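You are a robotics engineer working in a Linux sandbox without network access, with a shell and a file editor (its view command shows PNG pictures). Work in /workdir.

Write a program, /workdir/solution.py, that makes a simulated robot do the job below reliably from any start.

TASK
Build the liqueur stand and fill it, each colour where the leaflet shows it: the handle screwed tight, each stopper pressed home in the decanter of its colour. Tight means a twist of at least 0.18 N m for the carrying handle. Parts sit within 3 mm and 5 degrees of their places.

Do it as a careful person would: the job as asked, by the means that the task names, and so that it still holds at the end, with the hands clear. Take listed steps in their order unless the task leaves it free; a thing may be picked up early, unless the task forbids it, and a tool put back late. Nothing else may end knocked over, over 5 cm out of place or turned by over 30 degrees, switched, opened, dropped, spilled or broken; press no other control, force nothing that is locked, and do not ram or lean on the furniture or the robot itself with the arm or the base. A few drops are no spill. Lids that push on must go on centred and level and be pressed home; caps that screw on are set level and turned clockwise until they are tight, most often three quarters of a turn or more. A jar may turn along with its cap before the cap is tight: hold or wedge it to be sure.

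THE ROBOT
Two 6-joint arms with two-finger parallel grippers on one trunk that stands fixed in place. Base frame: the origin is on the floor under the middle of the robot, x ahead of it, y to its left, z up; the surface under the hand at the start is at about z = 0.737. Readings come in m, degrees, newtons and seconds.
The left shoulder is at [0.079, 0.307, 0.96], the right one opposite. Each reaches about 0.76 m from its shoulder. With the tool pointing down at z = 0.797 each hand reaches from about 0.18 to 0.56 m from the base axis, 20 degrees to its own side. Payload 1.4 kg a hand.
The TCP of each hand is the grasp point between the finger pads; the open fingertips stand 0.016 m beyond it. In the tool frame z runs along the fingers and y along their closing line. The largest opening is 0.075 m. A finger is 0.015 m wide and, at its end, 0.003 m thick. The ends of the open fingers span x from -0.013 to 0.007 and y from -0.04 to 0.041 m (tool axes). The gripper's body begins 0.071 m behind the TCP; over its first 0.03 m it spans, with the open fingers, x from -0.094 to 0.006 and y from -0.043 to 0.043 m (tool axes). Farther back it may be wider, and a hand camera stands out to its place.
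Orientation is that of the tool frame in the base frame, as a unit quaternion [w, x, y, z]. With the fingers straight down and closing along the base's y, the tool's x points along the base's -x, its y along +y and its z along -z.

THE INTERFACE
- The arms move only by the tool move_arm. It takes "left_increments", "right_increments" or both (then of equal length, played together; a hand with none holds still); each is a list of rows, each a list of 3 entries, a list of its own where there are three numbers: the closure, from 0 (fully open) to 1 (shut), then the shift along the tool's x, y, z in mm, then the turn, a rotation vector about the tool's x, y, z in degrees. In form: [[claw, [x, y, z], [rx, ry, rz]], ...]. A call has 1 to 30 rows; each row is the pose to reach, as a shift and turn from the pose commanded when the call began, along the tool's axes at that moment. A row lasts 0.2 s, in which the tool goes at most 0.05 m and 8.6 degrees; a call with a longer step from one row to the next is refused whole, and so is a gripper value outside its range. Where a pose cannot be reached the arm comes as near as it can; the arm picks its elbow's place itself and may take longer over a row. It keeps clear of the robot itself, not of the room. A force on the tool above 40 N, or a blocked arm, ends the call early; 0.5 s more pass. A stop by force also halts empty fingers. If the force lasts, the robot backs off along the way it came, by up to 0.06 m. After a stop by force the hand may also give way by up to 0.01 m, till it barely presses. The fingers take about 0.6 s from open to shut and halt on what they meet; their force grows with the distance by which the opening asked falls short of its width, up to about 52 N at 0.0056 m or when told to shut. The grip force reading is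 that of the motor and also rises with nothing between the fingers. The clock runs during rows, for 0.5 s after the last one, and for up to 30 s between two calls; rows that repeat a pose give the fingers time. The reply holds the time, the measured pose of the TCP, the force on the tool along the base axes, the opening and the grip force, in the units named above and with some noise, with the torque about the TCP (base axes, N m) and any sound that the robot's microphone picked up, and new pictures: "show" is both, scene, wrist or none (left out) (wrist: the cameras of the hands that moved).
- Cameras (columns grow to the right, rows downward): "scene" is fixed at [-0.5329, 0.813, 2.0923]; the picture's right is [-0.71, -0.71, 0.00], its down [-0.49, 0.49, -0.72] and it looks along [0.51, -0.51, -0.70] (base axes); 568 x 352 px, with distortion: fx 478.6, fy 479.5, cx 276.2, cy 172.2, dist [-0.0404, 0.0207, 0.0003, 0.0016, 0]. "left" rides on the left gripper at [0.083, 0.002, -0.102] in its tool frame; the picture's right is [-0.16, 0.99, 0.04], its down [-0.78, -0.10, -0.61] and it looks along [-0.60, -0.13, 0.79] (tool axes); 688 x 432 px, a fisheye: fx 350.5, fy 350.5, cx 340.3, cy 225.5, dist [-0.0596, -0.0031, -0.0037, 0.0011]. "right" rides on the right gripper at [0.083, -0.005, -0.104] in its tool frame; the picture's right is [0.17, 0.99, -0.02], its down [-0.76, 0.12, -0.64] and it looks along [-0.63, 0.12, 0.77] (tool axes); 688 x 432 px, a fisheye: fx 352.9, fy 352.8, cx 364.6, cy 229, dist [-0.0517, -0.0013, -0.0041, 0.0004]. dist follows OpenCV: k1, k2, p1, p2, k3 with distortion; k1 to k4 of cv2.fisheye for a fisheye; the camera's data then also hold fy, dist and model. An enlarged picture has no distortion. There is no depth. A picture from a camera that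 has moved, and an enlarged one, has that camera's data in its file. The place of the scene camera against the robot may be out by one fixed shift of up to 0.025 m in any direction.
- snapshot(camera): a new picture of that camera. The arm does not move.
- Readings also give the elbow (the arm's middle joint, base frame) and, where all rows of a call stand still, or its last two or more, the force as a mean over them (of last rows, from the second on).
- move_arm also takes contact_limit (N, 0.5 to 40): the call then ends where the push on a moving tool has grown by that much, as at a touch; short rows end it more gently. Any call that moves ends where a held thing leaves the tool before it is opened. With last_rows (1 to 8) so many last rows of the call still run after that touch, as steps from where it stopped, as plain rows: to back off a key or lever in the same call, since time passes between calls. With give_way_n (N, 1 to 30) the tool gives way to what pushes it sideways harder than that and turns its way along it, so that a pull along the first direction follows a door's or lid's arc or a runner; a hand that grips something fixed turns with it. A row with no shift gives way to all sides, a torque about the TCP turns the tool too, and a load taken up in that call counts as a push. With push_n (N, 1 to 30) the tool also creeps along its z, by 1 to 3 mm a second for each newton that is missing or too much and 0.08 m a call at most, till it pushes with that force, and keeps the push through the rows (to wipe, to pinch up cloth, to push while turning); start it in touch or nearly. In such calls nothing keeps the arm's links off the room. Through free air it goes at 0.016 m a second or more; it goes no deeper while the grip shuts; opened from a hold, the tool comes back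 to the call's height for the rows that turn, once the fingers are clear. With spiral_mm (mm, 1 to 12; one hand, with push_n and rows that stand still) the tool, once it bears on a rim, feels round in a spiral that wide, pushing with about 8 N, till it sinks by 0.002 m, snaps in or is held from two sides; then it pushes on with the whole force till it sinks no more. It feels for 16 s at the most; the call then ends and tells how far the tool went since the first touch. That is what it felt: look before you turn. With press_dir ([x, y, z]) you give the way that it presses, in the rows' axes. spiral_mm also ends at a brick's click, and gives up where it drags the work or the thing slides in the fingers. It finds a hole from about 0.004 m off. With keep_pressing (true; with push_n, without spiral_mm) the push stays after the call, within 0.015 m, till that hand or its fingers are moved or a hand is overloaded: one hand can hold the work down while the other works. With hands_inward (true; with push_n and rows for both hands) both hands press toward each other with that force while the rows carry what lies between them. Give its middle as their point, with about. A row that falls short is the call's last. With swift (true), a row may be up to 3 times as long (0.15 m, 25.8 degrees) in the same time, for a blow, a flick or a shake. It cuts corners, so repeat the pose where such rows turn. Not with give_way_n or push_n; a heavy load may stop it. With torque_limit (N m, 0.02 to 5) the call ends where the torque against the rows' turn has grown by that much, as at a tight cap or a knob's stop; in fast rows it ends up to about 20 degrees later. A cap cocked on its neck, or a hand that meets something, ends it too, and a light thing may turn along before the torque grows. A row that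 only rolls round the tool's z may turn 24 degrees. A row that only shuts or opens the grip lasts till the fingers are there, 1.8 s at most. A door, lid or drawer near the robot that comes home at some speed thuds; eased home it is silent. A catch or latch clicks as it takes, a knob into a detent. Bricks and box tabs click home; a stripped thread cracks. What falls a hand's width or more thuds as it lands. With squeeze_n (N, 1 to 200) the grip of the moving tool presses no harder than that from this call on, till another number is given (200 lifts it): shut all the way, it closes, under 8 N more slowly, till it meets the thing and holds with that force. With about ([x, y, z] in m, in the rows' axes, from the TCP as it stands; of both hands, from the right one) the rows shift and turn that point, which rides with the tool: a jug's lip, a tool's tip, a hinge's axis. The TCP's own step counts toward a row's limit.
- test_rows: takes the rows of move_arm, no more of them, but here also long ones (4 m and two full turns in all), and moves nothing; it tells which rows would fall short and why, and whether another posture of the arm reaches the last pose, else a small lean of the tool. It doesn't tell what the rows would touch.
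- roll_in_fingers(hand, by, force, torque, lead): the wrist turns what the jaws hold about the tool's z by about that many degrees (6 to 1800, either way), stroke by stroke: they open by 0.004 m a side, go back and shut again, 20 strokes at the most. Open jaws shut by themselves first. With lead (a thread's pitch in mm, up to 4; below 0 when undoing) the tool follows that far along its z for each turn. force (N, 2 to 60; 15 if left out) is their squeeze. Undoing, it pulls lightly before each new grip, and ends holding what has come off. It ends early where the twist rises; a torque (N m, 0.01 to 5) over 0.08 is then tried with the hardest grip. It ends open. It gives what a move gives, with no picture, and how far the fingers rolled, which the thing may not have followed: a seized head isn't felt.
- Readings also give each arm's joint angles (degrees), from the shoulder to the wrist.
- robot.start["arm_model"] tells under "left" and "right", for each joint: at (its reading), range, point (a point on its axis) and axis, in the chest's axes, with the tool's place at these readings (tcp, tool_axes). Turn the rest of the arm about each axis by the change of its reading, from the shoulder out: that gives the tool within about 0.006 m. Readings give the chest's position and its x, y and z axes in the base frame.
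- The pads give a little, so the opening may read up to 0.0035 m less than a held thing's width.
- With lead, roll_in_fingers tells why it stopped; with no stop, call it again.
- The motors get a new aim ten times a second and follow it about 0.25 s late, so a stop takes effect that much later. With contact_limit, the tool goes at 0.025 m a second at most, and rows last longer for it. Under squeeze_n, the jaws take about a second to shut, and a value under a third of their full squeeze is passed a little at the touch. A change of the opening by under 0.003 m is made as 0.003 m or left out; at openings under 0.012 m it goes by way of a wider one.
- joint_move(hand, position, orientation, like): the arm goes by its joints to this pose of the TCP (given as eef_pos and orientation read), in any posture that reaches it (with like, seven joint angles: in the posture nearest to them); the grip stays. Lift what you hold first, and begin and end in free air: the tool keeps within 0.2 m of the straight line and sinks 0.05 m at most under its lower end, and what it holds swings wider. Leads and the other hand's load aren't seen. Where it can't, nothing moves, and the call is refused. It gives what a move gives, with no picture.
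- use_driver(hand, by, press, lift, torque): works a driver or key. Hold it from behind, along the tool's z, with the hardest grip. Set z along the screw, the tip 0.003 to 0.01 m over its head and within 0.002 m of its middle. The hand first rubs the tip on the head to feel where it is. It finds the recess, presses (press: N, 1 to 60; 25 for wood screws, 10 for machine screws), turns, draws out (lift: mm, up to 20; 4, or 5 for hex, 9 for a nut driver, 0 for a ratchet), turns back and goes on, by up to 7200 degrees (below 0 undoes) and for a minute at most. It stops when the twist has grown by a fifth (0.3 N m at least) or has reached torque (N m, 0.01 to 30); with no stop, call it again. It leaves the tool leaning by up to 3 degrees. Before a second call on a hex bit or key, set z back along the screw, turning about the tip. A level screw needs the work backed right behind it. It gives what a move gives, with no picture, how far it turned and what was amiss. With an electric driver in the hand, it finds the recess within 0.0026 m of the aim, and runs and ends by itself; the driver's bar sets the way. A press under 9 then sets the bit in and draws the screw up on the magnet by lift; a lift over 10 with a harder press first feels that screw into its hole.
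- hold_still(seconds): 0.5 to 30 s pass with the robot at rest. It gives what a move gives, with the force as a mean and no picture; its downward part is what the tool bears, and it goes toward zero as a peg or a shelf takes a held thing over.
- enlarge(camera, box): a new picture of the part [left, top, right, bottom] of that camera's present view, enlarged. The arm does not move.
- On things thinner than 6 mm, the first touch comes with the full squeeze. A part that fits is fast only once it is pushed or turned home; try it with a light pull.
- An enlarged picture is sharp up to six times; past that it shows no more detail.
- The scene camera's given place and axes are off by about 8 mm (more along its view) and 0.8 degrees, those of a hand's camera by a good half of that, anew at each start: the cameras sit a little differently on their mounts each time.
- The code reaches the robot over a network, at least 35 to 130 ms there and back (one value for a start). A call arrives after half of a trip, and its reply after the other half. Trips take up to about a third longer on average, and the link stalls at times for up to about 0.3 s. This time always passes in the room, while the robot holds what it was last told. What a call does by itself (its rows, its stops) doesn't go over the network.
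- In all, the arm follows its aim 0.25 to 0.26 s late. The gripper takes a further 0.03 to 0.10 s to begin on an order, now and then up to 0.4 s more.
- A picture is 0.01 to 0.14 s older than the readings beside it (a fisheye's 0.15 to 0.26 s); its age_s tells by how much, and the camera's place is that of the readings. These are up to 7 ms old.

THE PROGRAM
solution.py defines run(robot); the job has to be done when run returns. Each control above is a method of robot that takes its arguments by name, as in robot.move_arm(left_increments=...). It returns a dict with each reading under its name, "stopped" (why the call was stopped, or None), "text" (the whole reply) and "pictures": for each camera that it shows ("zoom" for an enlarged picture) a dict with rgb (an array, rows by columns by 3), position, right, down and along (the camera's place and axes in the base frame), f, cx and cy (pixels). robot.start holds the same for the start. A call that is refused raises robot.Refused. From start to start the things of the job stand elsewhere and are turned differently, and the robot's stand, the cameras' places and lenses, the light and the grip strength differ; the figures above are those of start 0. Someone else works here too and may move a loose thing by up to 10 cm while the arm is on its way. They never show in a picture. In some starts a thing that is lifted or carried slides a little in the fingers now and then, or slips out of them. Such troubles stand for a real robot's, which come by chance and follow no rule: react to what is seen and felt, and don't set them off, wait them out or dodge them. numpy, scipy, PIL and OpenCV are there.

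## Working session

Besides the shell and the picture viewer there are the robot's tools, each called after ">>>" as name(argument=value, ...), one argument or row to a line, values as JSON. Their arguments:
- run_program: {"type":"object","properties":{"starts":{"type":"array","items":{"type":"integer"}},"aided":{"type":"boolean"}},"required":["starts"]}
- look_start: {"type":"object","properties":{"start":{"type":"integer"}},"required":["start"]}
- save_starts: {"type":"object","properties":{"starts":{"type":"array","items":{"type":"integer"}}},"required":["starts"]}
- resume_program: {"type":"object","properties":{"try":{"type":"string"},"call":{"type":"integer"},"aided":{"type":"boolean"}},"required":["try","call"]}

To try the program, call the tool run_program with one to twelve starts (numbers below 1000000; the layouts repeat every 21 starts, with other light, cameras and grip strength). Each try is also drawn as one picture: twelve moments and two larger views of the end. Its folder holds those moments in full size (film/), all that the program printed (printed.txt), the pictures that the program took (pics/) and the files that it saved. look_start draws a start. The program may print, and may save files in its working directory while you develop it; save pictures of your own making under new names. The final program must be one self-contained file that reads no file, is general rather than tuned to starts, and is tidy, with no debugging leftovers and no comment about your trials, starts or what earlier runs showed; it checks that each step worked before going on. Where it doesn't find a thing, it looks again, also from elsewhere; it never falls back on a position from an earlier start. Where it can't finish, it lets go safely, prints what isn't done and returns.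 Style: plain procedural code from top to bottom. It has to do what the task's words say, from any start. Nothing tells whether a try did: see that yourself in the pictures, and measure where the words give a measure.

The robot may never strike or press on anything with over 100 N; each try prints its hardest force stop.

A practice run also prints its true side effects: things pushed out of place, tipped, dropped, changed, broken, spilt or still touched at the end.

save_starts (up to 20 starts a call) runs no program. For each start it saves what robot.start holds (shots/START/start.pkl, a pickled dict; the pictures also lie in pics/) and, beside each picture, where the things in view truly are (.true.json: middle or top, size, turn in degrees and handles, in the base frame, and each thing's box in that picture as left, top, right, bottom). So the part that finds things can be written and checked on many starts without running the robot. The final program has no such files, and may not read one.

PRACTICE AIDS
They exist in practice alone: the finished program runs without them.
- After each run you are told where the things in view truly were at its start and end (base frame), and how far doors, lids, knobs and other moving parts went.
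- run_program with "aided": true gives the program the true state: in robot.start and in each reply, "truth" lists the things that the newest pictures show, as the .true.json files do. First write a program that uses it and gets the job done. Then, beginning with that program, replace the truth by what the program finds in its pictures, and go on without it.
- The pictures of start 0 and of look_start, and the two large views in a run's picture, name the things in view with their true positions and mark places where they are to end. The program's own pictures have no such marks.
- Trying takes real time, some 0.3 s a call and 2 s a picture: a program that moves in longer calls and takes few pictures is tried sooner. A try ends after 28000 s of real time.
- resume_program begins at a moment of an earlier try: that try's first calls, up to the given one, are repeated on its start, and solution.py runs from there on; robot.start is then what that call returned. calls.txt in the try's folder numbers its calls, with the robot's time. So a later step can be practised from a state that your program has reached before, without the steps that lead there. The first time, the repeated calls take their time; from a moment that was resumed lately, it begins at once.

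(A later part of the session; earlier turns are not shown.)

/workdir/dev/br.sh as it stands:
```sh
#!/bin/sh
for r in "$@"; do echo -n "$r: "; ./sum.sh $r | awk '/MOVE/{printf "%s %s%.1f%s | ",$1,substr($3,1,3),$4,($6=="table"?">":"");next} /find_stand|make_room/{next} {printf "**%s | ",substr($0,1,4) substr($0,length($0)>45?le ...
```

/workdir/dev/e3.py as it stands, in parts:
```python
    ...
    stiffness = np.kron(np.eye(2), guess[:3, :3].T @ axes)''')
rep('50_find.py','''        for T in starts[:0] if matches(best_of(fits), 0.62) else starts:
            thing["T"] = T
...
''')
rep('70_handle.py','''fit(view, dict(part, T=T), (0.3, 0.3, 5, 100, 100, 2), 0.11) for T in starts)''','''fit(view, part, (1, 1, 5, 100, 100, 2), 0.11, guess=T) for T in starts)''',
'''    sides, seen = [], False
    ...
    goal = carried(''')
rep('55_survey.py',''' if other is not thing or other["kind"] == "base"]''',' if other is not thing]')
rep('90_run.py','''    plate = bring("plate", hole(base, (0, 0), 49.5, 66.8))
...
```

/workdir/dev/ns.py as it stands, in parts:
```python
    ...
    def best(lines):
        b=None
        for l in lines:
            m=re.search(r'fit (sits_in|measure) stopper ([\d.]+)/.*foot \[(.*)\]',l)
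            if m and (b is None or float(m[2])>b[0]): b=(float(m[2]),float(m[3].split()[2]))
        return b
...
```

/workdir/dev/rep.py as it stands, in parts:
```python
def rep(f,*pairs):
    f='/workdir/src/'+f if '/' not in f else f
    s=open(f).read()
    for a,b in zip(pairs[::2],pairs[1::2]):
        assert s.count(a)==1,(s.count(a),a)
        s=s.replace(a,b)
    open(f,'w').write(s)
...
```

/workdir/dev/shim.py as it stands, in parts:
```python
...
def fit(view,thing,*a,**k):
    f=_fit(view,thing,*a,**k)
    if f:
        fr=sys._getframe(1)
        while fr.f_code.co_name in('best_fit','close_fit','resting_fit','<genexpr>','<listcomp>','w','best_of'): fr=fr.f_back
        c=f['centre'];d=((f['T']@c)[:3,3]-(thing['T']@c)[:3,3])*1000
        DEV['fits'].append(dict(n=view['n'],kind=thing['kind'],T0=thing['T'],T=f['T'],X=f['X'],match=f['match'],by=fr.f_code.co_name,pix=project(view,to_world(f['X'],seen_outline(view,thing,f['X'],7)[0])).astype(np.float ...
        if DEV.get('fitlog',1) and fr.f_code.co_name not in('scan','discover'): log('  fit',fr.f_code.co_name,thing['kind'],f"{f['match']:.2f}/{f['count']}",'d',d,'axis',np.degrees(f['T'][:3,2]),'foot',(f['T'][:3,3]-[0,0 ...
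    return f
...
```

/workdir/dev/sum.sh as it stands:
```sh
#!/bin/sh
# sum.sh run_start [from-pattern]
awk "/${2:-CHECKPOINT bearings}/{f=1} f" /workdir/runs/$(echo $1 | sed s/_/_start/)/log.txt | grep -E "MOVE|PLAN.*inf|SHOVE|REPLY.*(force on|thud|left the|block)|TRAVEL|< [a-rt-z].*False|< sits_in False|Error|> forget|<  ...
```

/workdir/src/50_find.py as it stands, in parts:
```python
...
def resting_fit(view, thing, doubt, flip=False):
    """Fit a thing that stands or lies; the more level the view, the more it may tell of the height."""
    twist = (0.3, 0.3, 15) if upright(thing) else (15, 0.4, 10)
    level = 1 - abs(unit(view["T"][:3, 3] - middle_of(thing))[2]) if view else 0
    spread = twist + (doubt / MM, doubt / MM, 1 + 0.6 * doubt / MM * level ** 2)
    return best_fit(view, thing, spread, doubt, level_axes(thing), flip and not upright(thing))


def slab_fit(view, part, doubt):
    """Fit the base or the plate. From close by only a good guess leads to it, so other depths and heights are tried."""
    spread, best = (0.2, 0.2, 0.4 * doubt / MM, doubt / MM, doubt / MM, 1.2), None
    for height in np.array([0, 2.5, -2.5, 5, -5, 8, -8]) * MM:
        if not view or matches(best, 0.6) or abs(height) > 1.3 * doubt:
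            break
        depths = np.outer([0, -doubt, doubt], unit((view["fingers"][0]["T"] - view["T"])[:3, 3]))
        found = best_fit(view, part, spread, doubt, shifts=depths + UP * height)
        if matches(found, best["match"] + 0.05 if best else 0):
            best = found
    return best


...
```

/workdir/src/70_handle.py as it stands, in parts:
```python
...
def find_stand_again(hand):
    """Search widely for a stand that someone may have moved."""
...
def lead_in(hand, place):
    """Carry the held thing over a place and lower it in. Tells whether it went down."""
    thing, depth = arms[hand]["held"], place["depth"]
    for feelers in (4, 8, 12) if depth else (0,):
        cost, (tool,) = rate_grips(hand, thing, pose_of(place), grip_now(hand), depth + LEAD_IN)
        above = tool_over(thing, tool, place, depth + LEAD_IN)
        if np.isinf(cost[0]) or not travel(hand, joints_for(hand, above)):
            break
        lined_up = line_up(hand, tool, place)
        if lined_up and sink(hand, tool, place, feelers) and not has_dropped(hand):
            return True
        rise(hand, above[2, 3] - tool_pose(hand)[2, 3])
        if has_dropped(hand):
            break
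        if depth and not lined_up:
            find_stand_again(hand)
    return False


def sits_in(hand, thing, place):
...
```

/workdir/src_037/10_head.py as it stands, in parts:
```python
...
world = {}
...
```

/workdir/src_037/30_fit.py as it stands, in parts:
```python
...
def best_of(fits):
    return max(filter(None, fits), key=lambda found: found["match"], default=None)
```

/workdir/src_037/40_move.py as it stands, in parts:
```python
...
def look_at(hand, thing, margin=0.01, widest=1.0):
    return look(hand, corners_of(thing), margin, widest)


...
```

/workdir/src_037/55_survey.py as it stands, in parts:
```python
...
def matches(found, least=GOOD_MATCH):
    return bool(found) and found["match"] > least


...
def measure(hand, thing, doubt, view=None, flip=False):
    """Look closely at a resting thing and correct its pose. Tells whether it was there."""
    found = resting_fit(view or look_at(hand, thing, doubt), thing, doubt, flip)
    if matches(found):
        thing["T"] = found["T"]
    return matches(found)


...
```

```bash
cd /workdir/dev; python3 - <<'E'
from rep import *
rep('50_find.py','''        if matches(found, best["match"] + 0.05 if best else 0):
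''','''        if not best or (matches(found, best["match"] + 0.05) and found["count"] > 150):
''')
rep('55_survey.py','''    found = resting_fit(view or look_at(hand, thing, doubt), thing, doubt, flip)
''','''    view = view or look_at(hand, thing, doubt)
    found = resting_fit(view, thing, doubt, flip)
    if thing["kind"] == "plate" and not matches(found, 0.6):
        found = best_of([found, slab_fit(view, thing, doubt)])
''')
rep('70_handle.py','''        if depth and not lined_up:
            find_stand_again(hand)
''','''        if depth and not lined_up:
            find_stand_again(hand)
        if feelers > 4:
            world["failures"].append((hand, tool))
''')
E
sed -i "s/in('best_fit','close_fit',/in('best_fit','close_fit','slab_fit',/" shim.py; ./mk.sh dev/x7.py; rm -rf /workdir/src_037; cp -r /workdir/src /workdir/src_038
```

```text
2564 solution.py
```

>>> run_program(
  starts=[343,364,357,360,362,370],
)

```text
start 343: the program ran to its end; ended at 1097 s after 689 calls; force stops 0; side effects: none; picture: runs/038_start343/film.png
truly, at the start (base frame, m): liqueur stand base middle [0.549, -0.156, 0.78], turned 145.0 degrees; brass pillar middle [0.316, 0.013, 0.77], turned -160.0 degrees; brass pillar middle [0.296, 0.088, 0.77], turned -50.0 degrees; brass pillar middle [0.431, 0.331, 0.77], turned -9.0 degrees; brass pillar middle [0.419, 0.16, 0.77], turned -37.0 degrees; gallery plate middle [0.568, 0.16, 0.768], turned 101.0 degrees; opaline glass middle [0.363, -0.388, 0.774], turned -58.0 degrees; opaline glass middle [0.486, -0.373, 0.774], turned -79.0 degrees; opaline glass middle [0.586, -0.471, 0.774], turned 157.0 degrees; opaline glass middle [0.729, -0.424, 0.774], turned -84.0 degrees; opaline glass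 middle [0.67, -0.421, 0.774], turned 102.0 degrees; opaline glass middle [0.378, -0.262, 0.774], turned 118.0 degrees; opaline decanter middle [0.543, -0.357, 0.806], turned 128.0 degrees; opaline decanter middle [0.404, -0.582, 0.806], turned -106.0 degrees; carrying handle middle [0.547, -0.564, 0.762], turned 117.0 degrees; stopper middle [0.296, 0.268, 0.758], turned 97.0 degrees
truly, at the end (base frame, m): liqueur stand base middle [0.549, -0.156, 0.78], turned 145.0 degrees; brass pillar middle [0.422, -0.154, 0.781], turned -63.0 degrees; brass pillar middle [0.595, -0.274, 0.781], turned -117.0 degrees; brass pillar middle [0.502, -0.039, 0.781], turned -126.0 degrees; brass pillar middle [0.676, -0.159, 0.781], turned -31.0 degrees; gallery plate middle [0.55, -0.156, 0.799], turned 145.0 degrees; opaline glass middle [0.468, -0.169, 0.798], turned 161.0 degrees; opaline glass middle [0.565, -0.238, 0.798], turned -87.0 degrees; opaline glass middle [0.517, -0.203, 0.798], turned -149.0 degrees; opaline glass middle [0.582, -0.107, 0.798], turned -128.0 degrees; opaline glass middle [0.631, -0.143, 0.798], turned 171.0 degrees; opaline glass middle [0.532, -0.074, 0.798], turned 77.0 degrees; opaline decanter middle [0.596, -0.189, 0.83], turned -134.0 degrees; opaline decanter middle [0.503, -0.125, 0.83], turned -72.0 degrees; carrying handle middle [0.549, -0.156, 0.863], turned 170.0 degrees; stopper middle [0.596, -0.189, 0.894], turned -115.0 degrees
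The stand is built and filled.

start 364: the program ran to its end; ended at 1071 s after 678 calls; force stops 0; side effects: none; picture: runs/038_start364/film.png
truly, at the start (base frame, m): liqueur stand base middle [0.549, -0.156, 0.78], turned 145.0 degrees; brass pillar middle [0.316, 0.013, 0.77], turned -160.0 degrees; brass pillar middle [0.296, 0.088, 0.77], turned -50.0 degrees; brass pillar middle [0.431, 0.331, 0.77], turned -9.0 degrees; brass pillar middle [0.419, 0.16, 0.77], turned -37.0 degrees; gallery plate middle [0.568, 0.16, 0.768], turned 101.0 degrees; opaline glass middle [0.363, -0.388, 0.774], turned -58.0 degrees; opaline glass middle [0.486, -0.373, 0.774], turned -79.0 degrees; opaline glass middle [0.586, -0.471, 0.774], turned 157.0 degrees; opaline glass middle [0.729, -0.424, 0.774], turned -84.0 degrees; opaline glass middle [0.67, -0.421, 0.774], turned 102.0 degrees; opaline glass middle [0.378, -0.262, 0.774], turned 118.0 degrees; opaline decanter middle [0.543, -0.357, 0.806], turned 128.0 degrees; opaline decanter middle [0.405, -0.582, 0.806], turned -106.0 degrees; carrying handle middle [0.547, -0.564, 0.762], turned 117.0 degrees; stopper middle [0.295, 0.268, 0.758], turned 97.0 degrees
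truly, at the end (base frame, m): liqueur stand base middle [0.549, -0.156, 0.78], turned 145.0 degrees; brass pillar middle [0.423, -0.153, 0.781], turned -59.0 degrees; brass pillar middle [0.597, -0.273, 0.781], turned -147.0 degrees; brass pillar middle [0.502, -0.038, 0.781], turned 15.0 degrees; gallery plate middle [0.551, -0.156, 0.799], turned 146.0 degrees; opaline glass middle [0.533, -0.075, 0.798], turned -96.0 degrees; opaline glass middle [0.632, -0.143, 0.798], turned -33.0 degrees; opaline glass middle [0.582, -0.108, 0.798], turned 106.0 degrees; opaline glass middle [0.568, -0.237, 0.798], turned -51.0 degrees; opaline glass middle [0.519, -0.204, 0.798], turned 146.0 degrees; opaline glass middle [0.469, -0.169, 0.798], turned 106.0 degrees; opaline decanter middle [0.505, -0.124, 0.83], turned 110.0 degrees; opaline decanter middle [0.596, -0.188, 0.83], turned -46.0 degrees; carrying handle middle [0.549, -0.156, 0.863], turned -176.0 degrees; stopper middle [0.505, -0.124, 0.894], turned 145.0 degrees; stopper middle [0.596, -0.188, 0.894], turned -141.0 degrees
The stand is built and filled.

start 357: the program ran to its end; ended at 1028 s after 629 calls; force stops 0; side effects: none; picture: runs/038_start357/film.png
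truly, at the start (base frame, m): liqueur stand base middle [0.467, -0.036, 0.771], turned -89.0 degrees; brass pillar middle [0.402, 0.407, 0.761], turned -72.0 degrees; brass pillar middle [0.289, 0.084, 0.761], turned 51.0 degrees; brass pillar middle [0.328, 0.021, 0.761], turned -171.0 degrees; brass pillar middle [0.307, -0.105, 0.761], turned -133.0 degrees; gallery plate middle [0.509, 0.263, 0.76], turned 103.0 degrees; opaline glass middle [0.408, -0.342, 0.765], turned 113.0 degrees; opaline glass middle [0.365, -0.295, 0.765], turned 34.0 degrees; opaline glass middle [0.621, -0.451, 0.765], turned -155.0 degrees; opaline glass middle [0.332, -0.371, 0.765], turned -56.0 degrees; opaline glass middle [0.613, -0.141, 0.765], turned 146.0 degrees; opaline glass middle [0.32, -0.063, 0.765], turned -49.0 degrees; opaline decanter middle [0.699, -0.434, 0.796], turned 141.0 degrees; opaline decanter middle [0.598, -0.034, 0.796], turned 175.0 degrees; carrying handle middle [0.571, -0.555, 0.753], turned -87.0 degrees; stopper middle [0.283, 0.41, 0.75], turned -74.0 degrees
truly, at the end (base frame, m): liqueur stand base middle [0.467, -0.036, 0.771], turned -89.0 degrees; brass pillar middle [0.398, 0.066, 0.772], turned 38.0 degrees; brass pillar middle [0.4, -0.139, 0.772], turned 64.0 degrees; brass pillar middle [0.536, -0.137, 0.772], turned -21.0 degrees; brass pillar middle [0.534, 0.067, 0.772], turned -54.0 degrees; gallery plate middle [0.466, -0.035, 0.789], turned 91.0 degrees; opaline glass middle [0.522, -0.092, 0.788], turned 104.0 degrees; opaline glass middle [0.522, -0.034, 0.788], turned -112.0 degrees; opaline glass middle [0.522, 0.023, 0.788], turned -173.0 degrees; opaline glass middle [0.412, -0.094, 0.788], turned -93.0 degrees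; opaline glass middle [0.41, 0.021, 0.788], turned 166.0 degrees; opaline glass middle [0.41, -0.035, 0.788], turned 109.0 degrees; opaline decanter middle [0.467, 0.019, 0.819], turned 121.0 degrees; opaline decanter middle [0.466, -0.09, 0.819], turned -144.0 degrees; carrying handle middle [0.467, -0.036, 0.851], turned -120.0 degrees; stopper middle [0.467, 0.019, 0.882], turned 106.0 degrees
The stand is built and filled.

start 360: the program ran to its end; ended at 1081 s after 689 calls; force stops 0; side effects: none; picture: runs/038_start360/film.png
truly, at the start (base frame, m): liqueur stand base middle [0.505, -0.109, 0.782], turned -170.0 degrees; brass pillar middle [0.345, -0.062, 0.772], turned -50.0 degrees; brass pillar middle [0.282, -0.044, 0.772], turned -75.0 degrees; brass pillar middle [0.418, 0.431, 0.772], turned 99.0 degrees; brass pillar middle [0.504, 0.058, 0.772], turned 46.0 degrees; gallery plate middle [0.459, 0.294, 0.775], turned -86.0 degrees; opaline glass middle [0.597, -0.257, 0.776], turned 20.0 degrees; opaline glass middle [0.343, -0.396, 0.776], turned -3.0 degrees; opaline glass middle [0.383, -0.455, 0.776], turned -102.0 degrees; opaline glass middle [0.371, 0.031, 0.776], turned 3.0 degrees; opaline glass middle [0.415, -0.389, 0.776], turned 30.0 degrees; opaline glass middle [0.422, -0.256, 0.776], turned -105.0 degrees; opaline decanter middle [0.556, 0.079, 0.807], turned 95.0 degrees; opaline decanter middle [0.518, -0.267, 0.807], turned 83.0 degrees; carrying handle middle [0.679, -0.333, 0.764], turned -62.0 degrees; stopper middle [0.509, 0.125, 0.761], turned -50.0 degrees
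truly, at the end (base frame, m): liqueur stand base middle [0.505, -0.108, 0.782], turned -170.0 degrees; brass pillar middle [0.616, -0.157, 0.783], turned -17.0 degrees; brass pillar middle [0.416, -0.191, 0.783], turned 84.0 degrees; brass pillar middle [0.393, -0.059, 0.783], turned 43.0 degrees; brass pillar middle [0.594, -0.025, 0.783], turned 46.0 degrees; gallery plate middle [0.506, -0.108, 0.8], turned -170.0 degrees; opaline glass middle [0.572, -0.155, 0.799], turned 32.0 degrees; opaline glass middle [0.458, -0.173, 0.799], turned -177.0 degrees; opaline glass middle [0.514, -0.163, 0.799], turned -84.0 degrees; opaline glass middle [0.552, -0.044, 0.799], turned -101.0 degrees; opaline glass middle [0.44, -0.064, 0.799], turned 95.0 degrees; opaline glass middle [0.497, -0.054, 0.799], turned 125.0 degrees; opaline decanter middle [0.561, -0.099, 0.83], turned 54.0 degrees; opaline decanter middle [0.451, -0.118, 0.83], turned 95.0 degrees; carrying handle middle [0.505, -0.108, 0.862], turned -29.0 degrees; stopper middle [0.561, -0.099, 0.892], turned 134.0 degrees
The stand is built and filled.

start 362: the program ran to its end; ended at 1136 s after 727 calls; force stops 0; side effects: none; picture: runs/038_start362/film.png
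truly, at the start (base frame, m): liqueur stand base middle [0.545, 0.107, 0.775], turned -91.0 degrees; brass pillar middle [0.397, 0.122, 0.766], turned -39.0 degrees; brass pillar middle [0.714, 0.262, 0.766], turned 167.0 degrees; brass pillar middle [0.373, 0.159, 0.766], turned -9.0 degrees; brass pillar middle [0.344, 0.311, 0.766], turned 110.0 degrees; gallery plate middle [0.559, 0.413, 0.766], turned -92.0 degrees; opaline glass middle [0.51, -0.39, 0.769], turned -160.0 degrees; opaline glass middle [0.47, -0.166, 0.769], turned 41.0 degrees; opaline glass middle [0.414, -0.382, 0.769], turned 71.0 degrees; opaline glass middle [0.533, -0.145, 0.769], turned -1.0 degrees; opaline glass middle [0.637, -0.176, 0.769], turned 96.0 degrees; opaline glass middle [0.467, -0.271, 0.769], turned 134.0 degrees; opaline decanter middle [0.561, -0.27, 0.799], turned -154.0 degrees; opaline decanter middle [0.63, -0.36, 0.799], turned 6.0 degrees; carrying handle middle [0.668, -0.099, 0.758], turned 149.0 degrees; stopper middle [0.388, -0.04, 0.755], turned -13.0 degrees
truly, at the end (base frame, m): liqueur stand base middle [0.544, 0.108, 0.775], turned -92.0 degrees; brass pillar middle [0.611, 0.205, 0.776], turned -89.0 degrees; brass pillar middle [0.606, 0.009, 0.776], turned 123.0 degrees; brass pillar middle [0.476, 0.012, 0.776], turned 92.0 degrees; brass pillar middle [0.481, 0.208, 0.776], turned 178.0 degrees; gallery plate middle [0.543, 0.109, 0.793], turned -91.0 degrees; opaline glass middle [0.491, 0.109, 0.791], turned -93.0 degrees; opaline glass middle [0.491, 0.165, 0.791], turned 29.0 degrees; opaline glass middle [0.489, 0.054, 0.791], turned -171.0 degrees; opaline glass middle [0.598, 0.163, 0.791], turned -8.0 degrees; opaline glass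 middle [0.596, 0.054, 0.791], turned 108.0 degrees; opaline glass middle [0.597, 0.107, 0.791], turned -2.0 degrees; opaline decanter middle [0.542, 0.057, 0.821], turned -95.0 degrees; opaline decanter middle [0.544, 0.161, 0.821], turned 38.0 degrees; carrying handle middle [0.544, 0.108, 0.852], turned -102.0 degrees; stopper middle [0.542, 0.057, 0.881], turned -143.0 degrees
The stand is built and filled.

start 370: the program ran to its end; ended at 975 s after 641 calls; force stops 0; side effects: none; picture: runs/038_start370/film.png
truly, at the start (base frame, m): liqueur stand base middle [0.459, -0.052, 0.779], turned -87.0 degrees; brass pillar middle [0.378, 0.288, 0.769], turned -135.0 degrees; brass pillar middle [0.337, -0.077, 0.769], turned -4.0 degrees; brass pillar middle [0.395, 0.157, 0.769], turned 170.0 degrees; brass pillar middle [0.307, -0.031, 0.769], turned -115.0 degrees; gallery plate middle [0.524, 0.226, 0.767], turned 85.0 degrees; opaline glass middle [0.505, -0.221, 0.773], turned -74.0 degrees; opaline glass middle [0.34, -0.32, 0.773], turned -25.0 degrees; opaline glass middle [0.613, -0.139, 0.773], turned -25.0 degrees; opaline glass middle [0.636, -0.229, 0.773], turned 162.0 degrees; opaline glass middle [0.382, -0.495, 0.773], turned 99.0 degrees; opaline glass middle [0.349, -0.24, 0.773], turned 75.0 degrees; opaline decanter middle [0.681, -0.35, 0.807], turned -149.0 degrees; opaline decanter middle [0.624, 0.003, 0.807], turned -97.0 degrees; carrying handle middle [0.433, -0.356, 0.76], turned 138.0 degrees; stopper middle [0.381, 0.317, 0.755], turned -33.0 degrees
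truly, at the end (base frame, m): liqueur stand base middle [0.459, -0.052, 0.779], turned -87.0 degrees; brass pillar middle [0.381, 0.055, 0.781], turned 13.0 degrees; brass pillar middle [0.537, -0.16, 0.781], turned 118.0 degrees; brass pillar middle [0.527, 0.062, 0.781], turned -17.0 degrees; brass pillar middle [0.391, -0.167, 0.781], turned 57.0 degrees; gallery plate middle [0.459, -0.051, 0.799], turned 93.0 degrees; opaline glass middle [0.398, -0.055, 0.798], turned -37.0 degrees; opaline glass middle [0.402, -0.118, 0.798], turned 104.0 degrees; opaline glass middle [0.396, 0.008, 0.798], turned -38.0 degrees; opaline glass middle [0.517, 0.014, 0.798], turned 178.0 degrees; opaline glass middle [0.523, -0.11, 0.798], turned -146.0 degrees; opaline glass middle [0.519, -0.048, 0.798], turned 62.0 degrees; opaline decanter middle [0.464, -0.11, 0.831], turned -77.0 degrees; opaline decanter middle [0.457, 0.007, 0.831], turned -140.0 degrees; carrying handle middle [0.459, -0.052, 0.866], turned -74.0 degrees; stopper middle [0.464, -0.11, 0.9], turned -180.0 degrees
The stand is built and filled.
```

```bash
cd /workdir; ls; ls src; cd dev; ./br.sh 038_343 038_364 2>&1 | tail -80
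```

```text
__pycache__
dev
pics
runs
shots
solution.py
src
src_033
src_038
start0
v
10_head.py
15_arm.py
20_shapes.py
30_fit.py
32_calibrate.py
34_clear.py
40_move.py
45_base.py
50_find.py
55_survey.py
60_grips.py
70_handle.py
75_plan.py
80_fasten.py
90_run.py
038_343: 96 pil1.4 | 142 pil1.1 | 166 pil1.0 | 188 pil0.8 | 212 pla3.1> | 230 pla1.6 | 255 han1.3 | 384 gla1.0 | 408 gla1.1 | 432 gla0.8 | 455 gla2.1 | 479 gla1.6 | 504 gla1.0 | 533 dec0.8 | 562 dec0.5 | 585 sto3.4 | 641 sto1.4 | 
038_364: 98 pil1.4 | 127 pil1.1 | 152 pil1.0 | 179 pil0.8 | 201 pla3.7> | 221 pla2.1 | 257 han1.3 | 385 gla2.1 | 412 gla1.6 | 436 gla1.0 | 462 gla1.5 | 486 gla1.3 | 511 gla0.8 | 534 dec0.9 | 558 dec0.5 | 582 sto1.4 | 624 sto1.4 | 
```

```bash
cd /workdir; cat src/*.py > solution.py; python3 -m py_compile solution.py && echo ok; wc solution.py; grep -n "open(\|pickle\|np.save\|imwrite\|truth\|np.load" solution.py | head; python3 -m pyflakes solution.py 2>&1 | head; sed -n 1,60p solution.py
```

```text
ok
  2456  15549 118991 solution.py
python3.13: No module named pyflakes
"""Build the liqueur stand and fill it as its leaflet shows.

The hand cameras first calibrate both arms on the stand's base. Each part is then found by
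matching its outline, measured again in the fingers, and led into its place by sight.
Poses are 4 x 4 matrices; lengths are in metres unless a name or a comment says otherwise.
"""
import itertools

import cv2
import numpy as np
from scipy.sparse.csgraph import dijkstra
from scipy.spatial.distance import cdist
from scipy.spatial.transform import Rotation

MM = 0.001
DEG = np.pi / 180
UP = np.array([0.0, 0.0, 1.0])
SIDE = {"left": 1, "right": -1}
OTHER = {"left": "right", "right": "left"}
TABLE_HEIGHT = 0.74

# What is known of the room and of each arm; run() fills both.
world = {}
arms = {}


# ---------------------------------------------------------------- poses

def unit(v):
    v = np.asarray(v, float)
    return v / np.maximum(np.linalg.norm(v, axis=-1, keepdims=True), 1e-12)


def length(v):
    return np.linalg.norm(v, axis=-1)


def turn(vector):
    """The rotation matrices of rotation vectors."""
    angle = length(vector)[..., None, None]
    cross = np.cross(np.eye(3), unit(vector)[..., None, :])
    return np.eye(3) + np.sin(angle) * cross + (1 - np.cos(angle)) * cross @ cross


def turn_vector(matrix):
    return Rotation.from_matrix(np.array(matrix).reshape(-1, 3, 3)).as_rotvec().reshape(matrix.shape[:-1])


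def about(axis, angle):
    """Rotations about the x, y or z axis (0, 1, 2), for one angle or an array of them."""
    angle = np.asarray(angle, float)
    out = np.zeros(angle.shape + (3, 3))
    i, j = (axis + 1) % 3, (axis + 2) % 3
    out[..., axis, axis] = 1
    out[..., i, i] = out[..., j, j] = np.cos(angle)
    out[..., j, i] = np.sin(angle)
    out[..., i, j] = -out[..., j, i]
    return out
```

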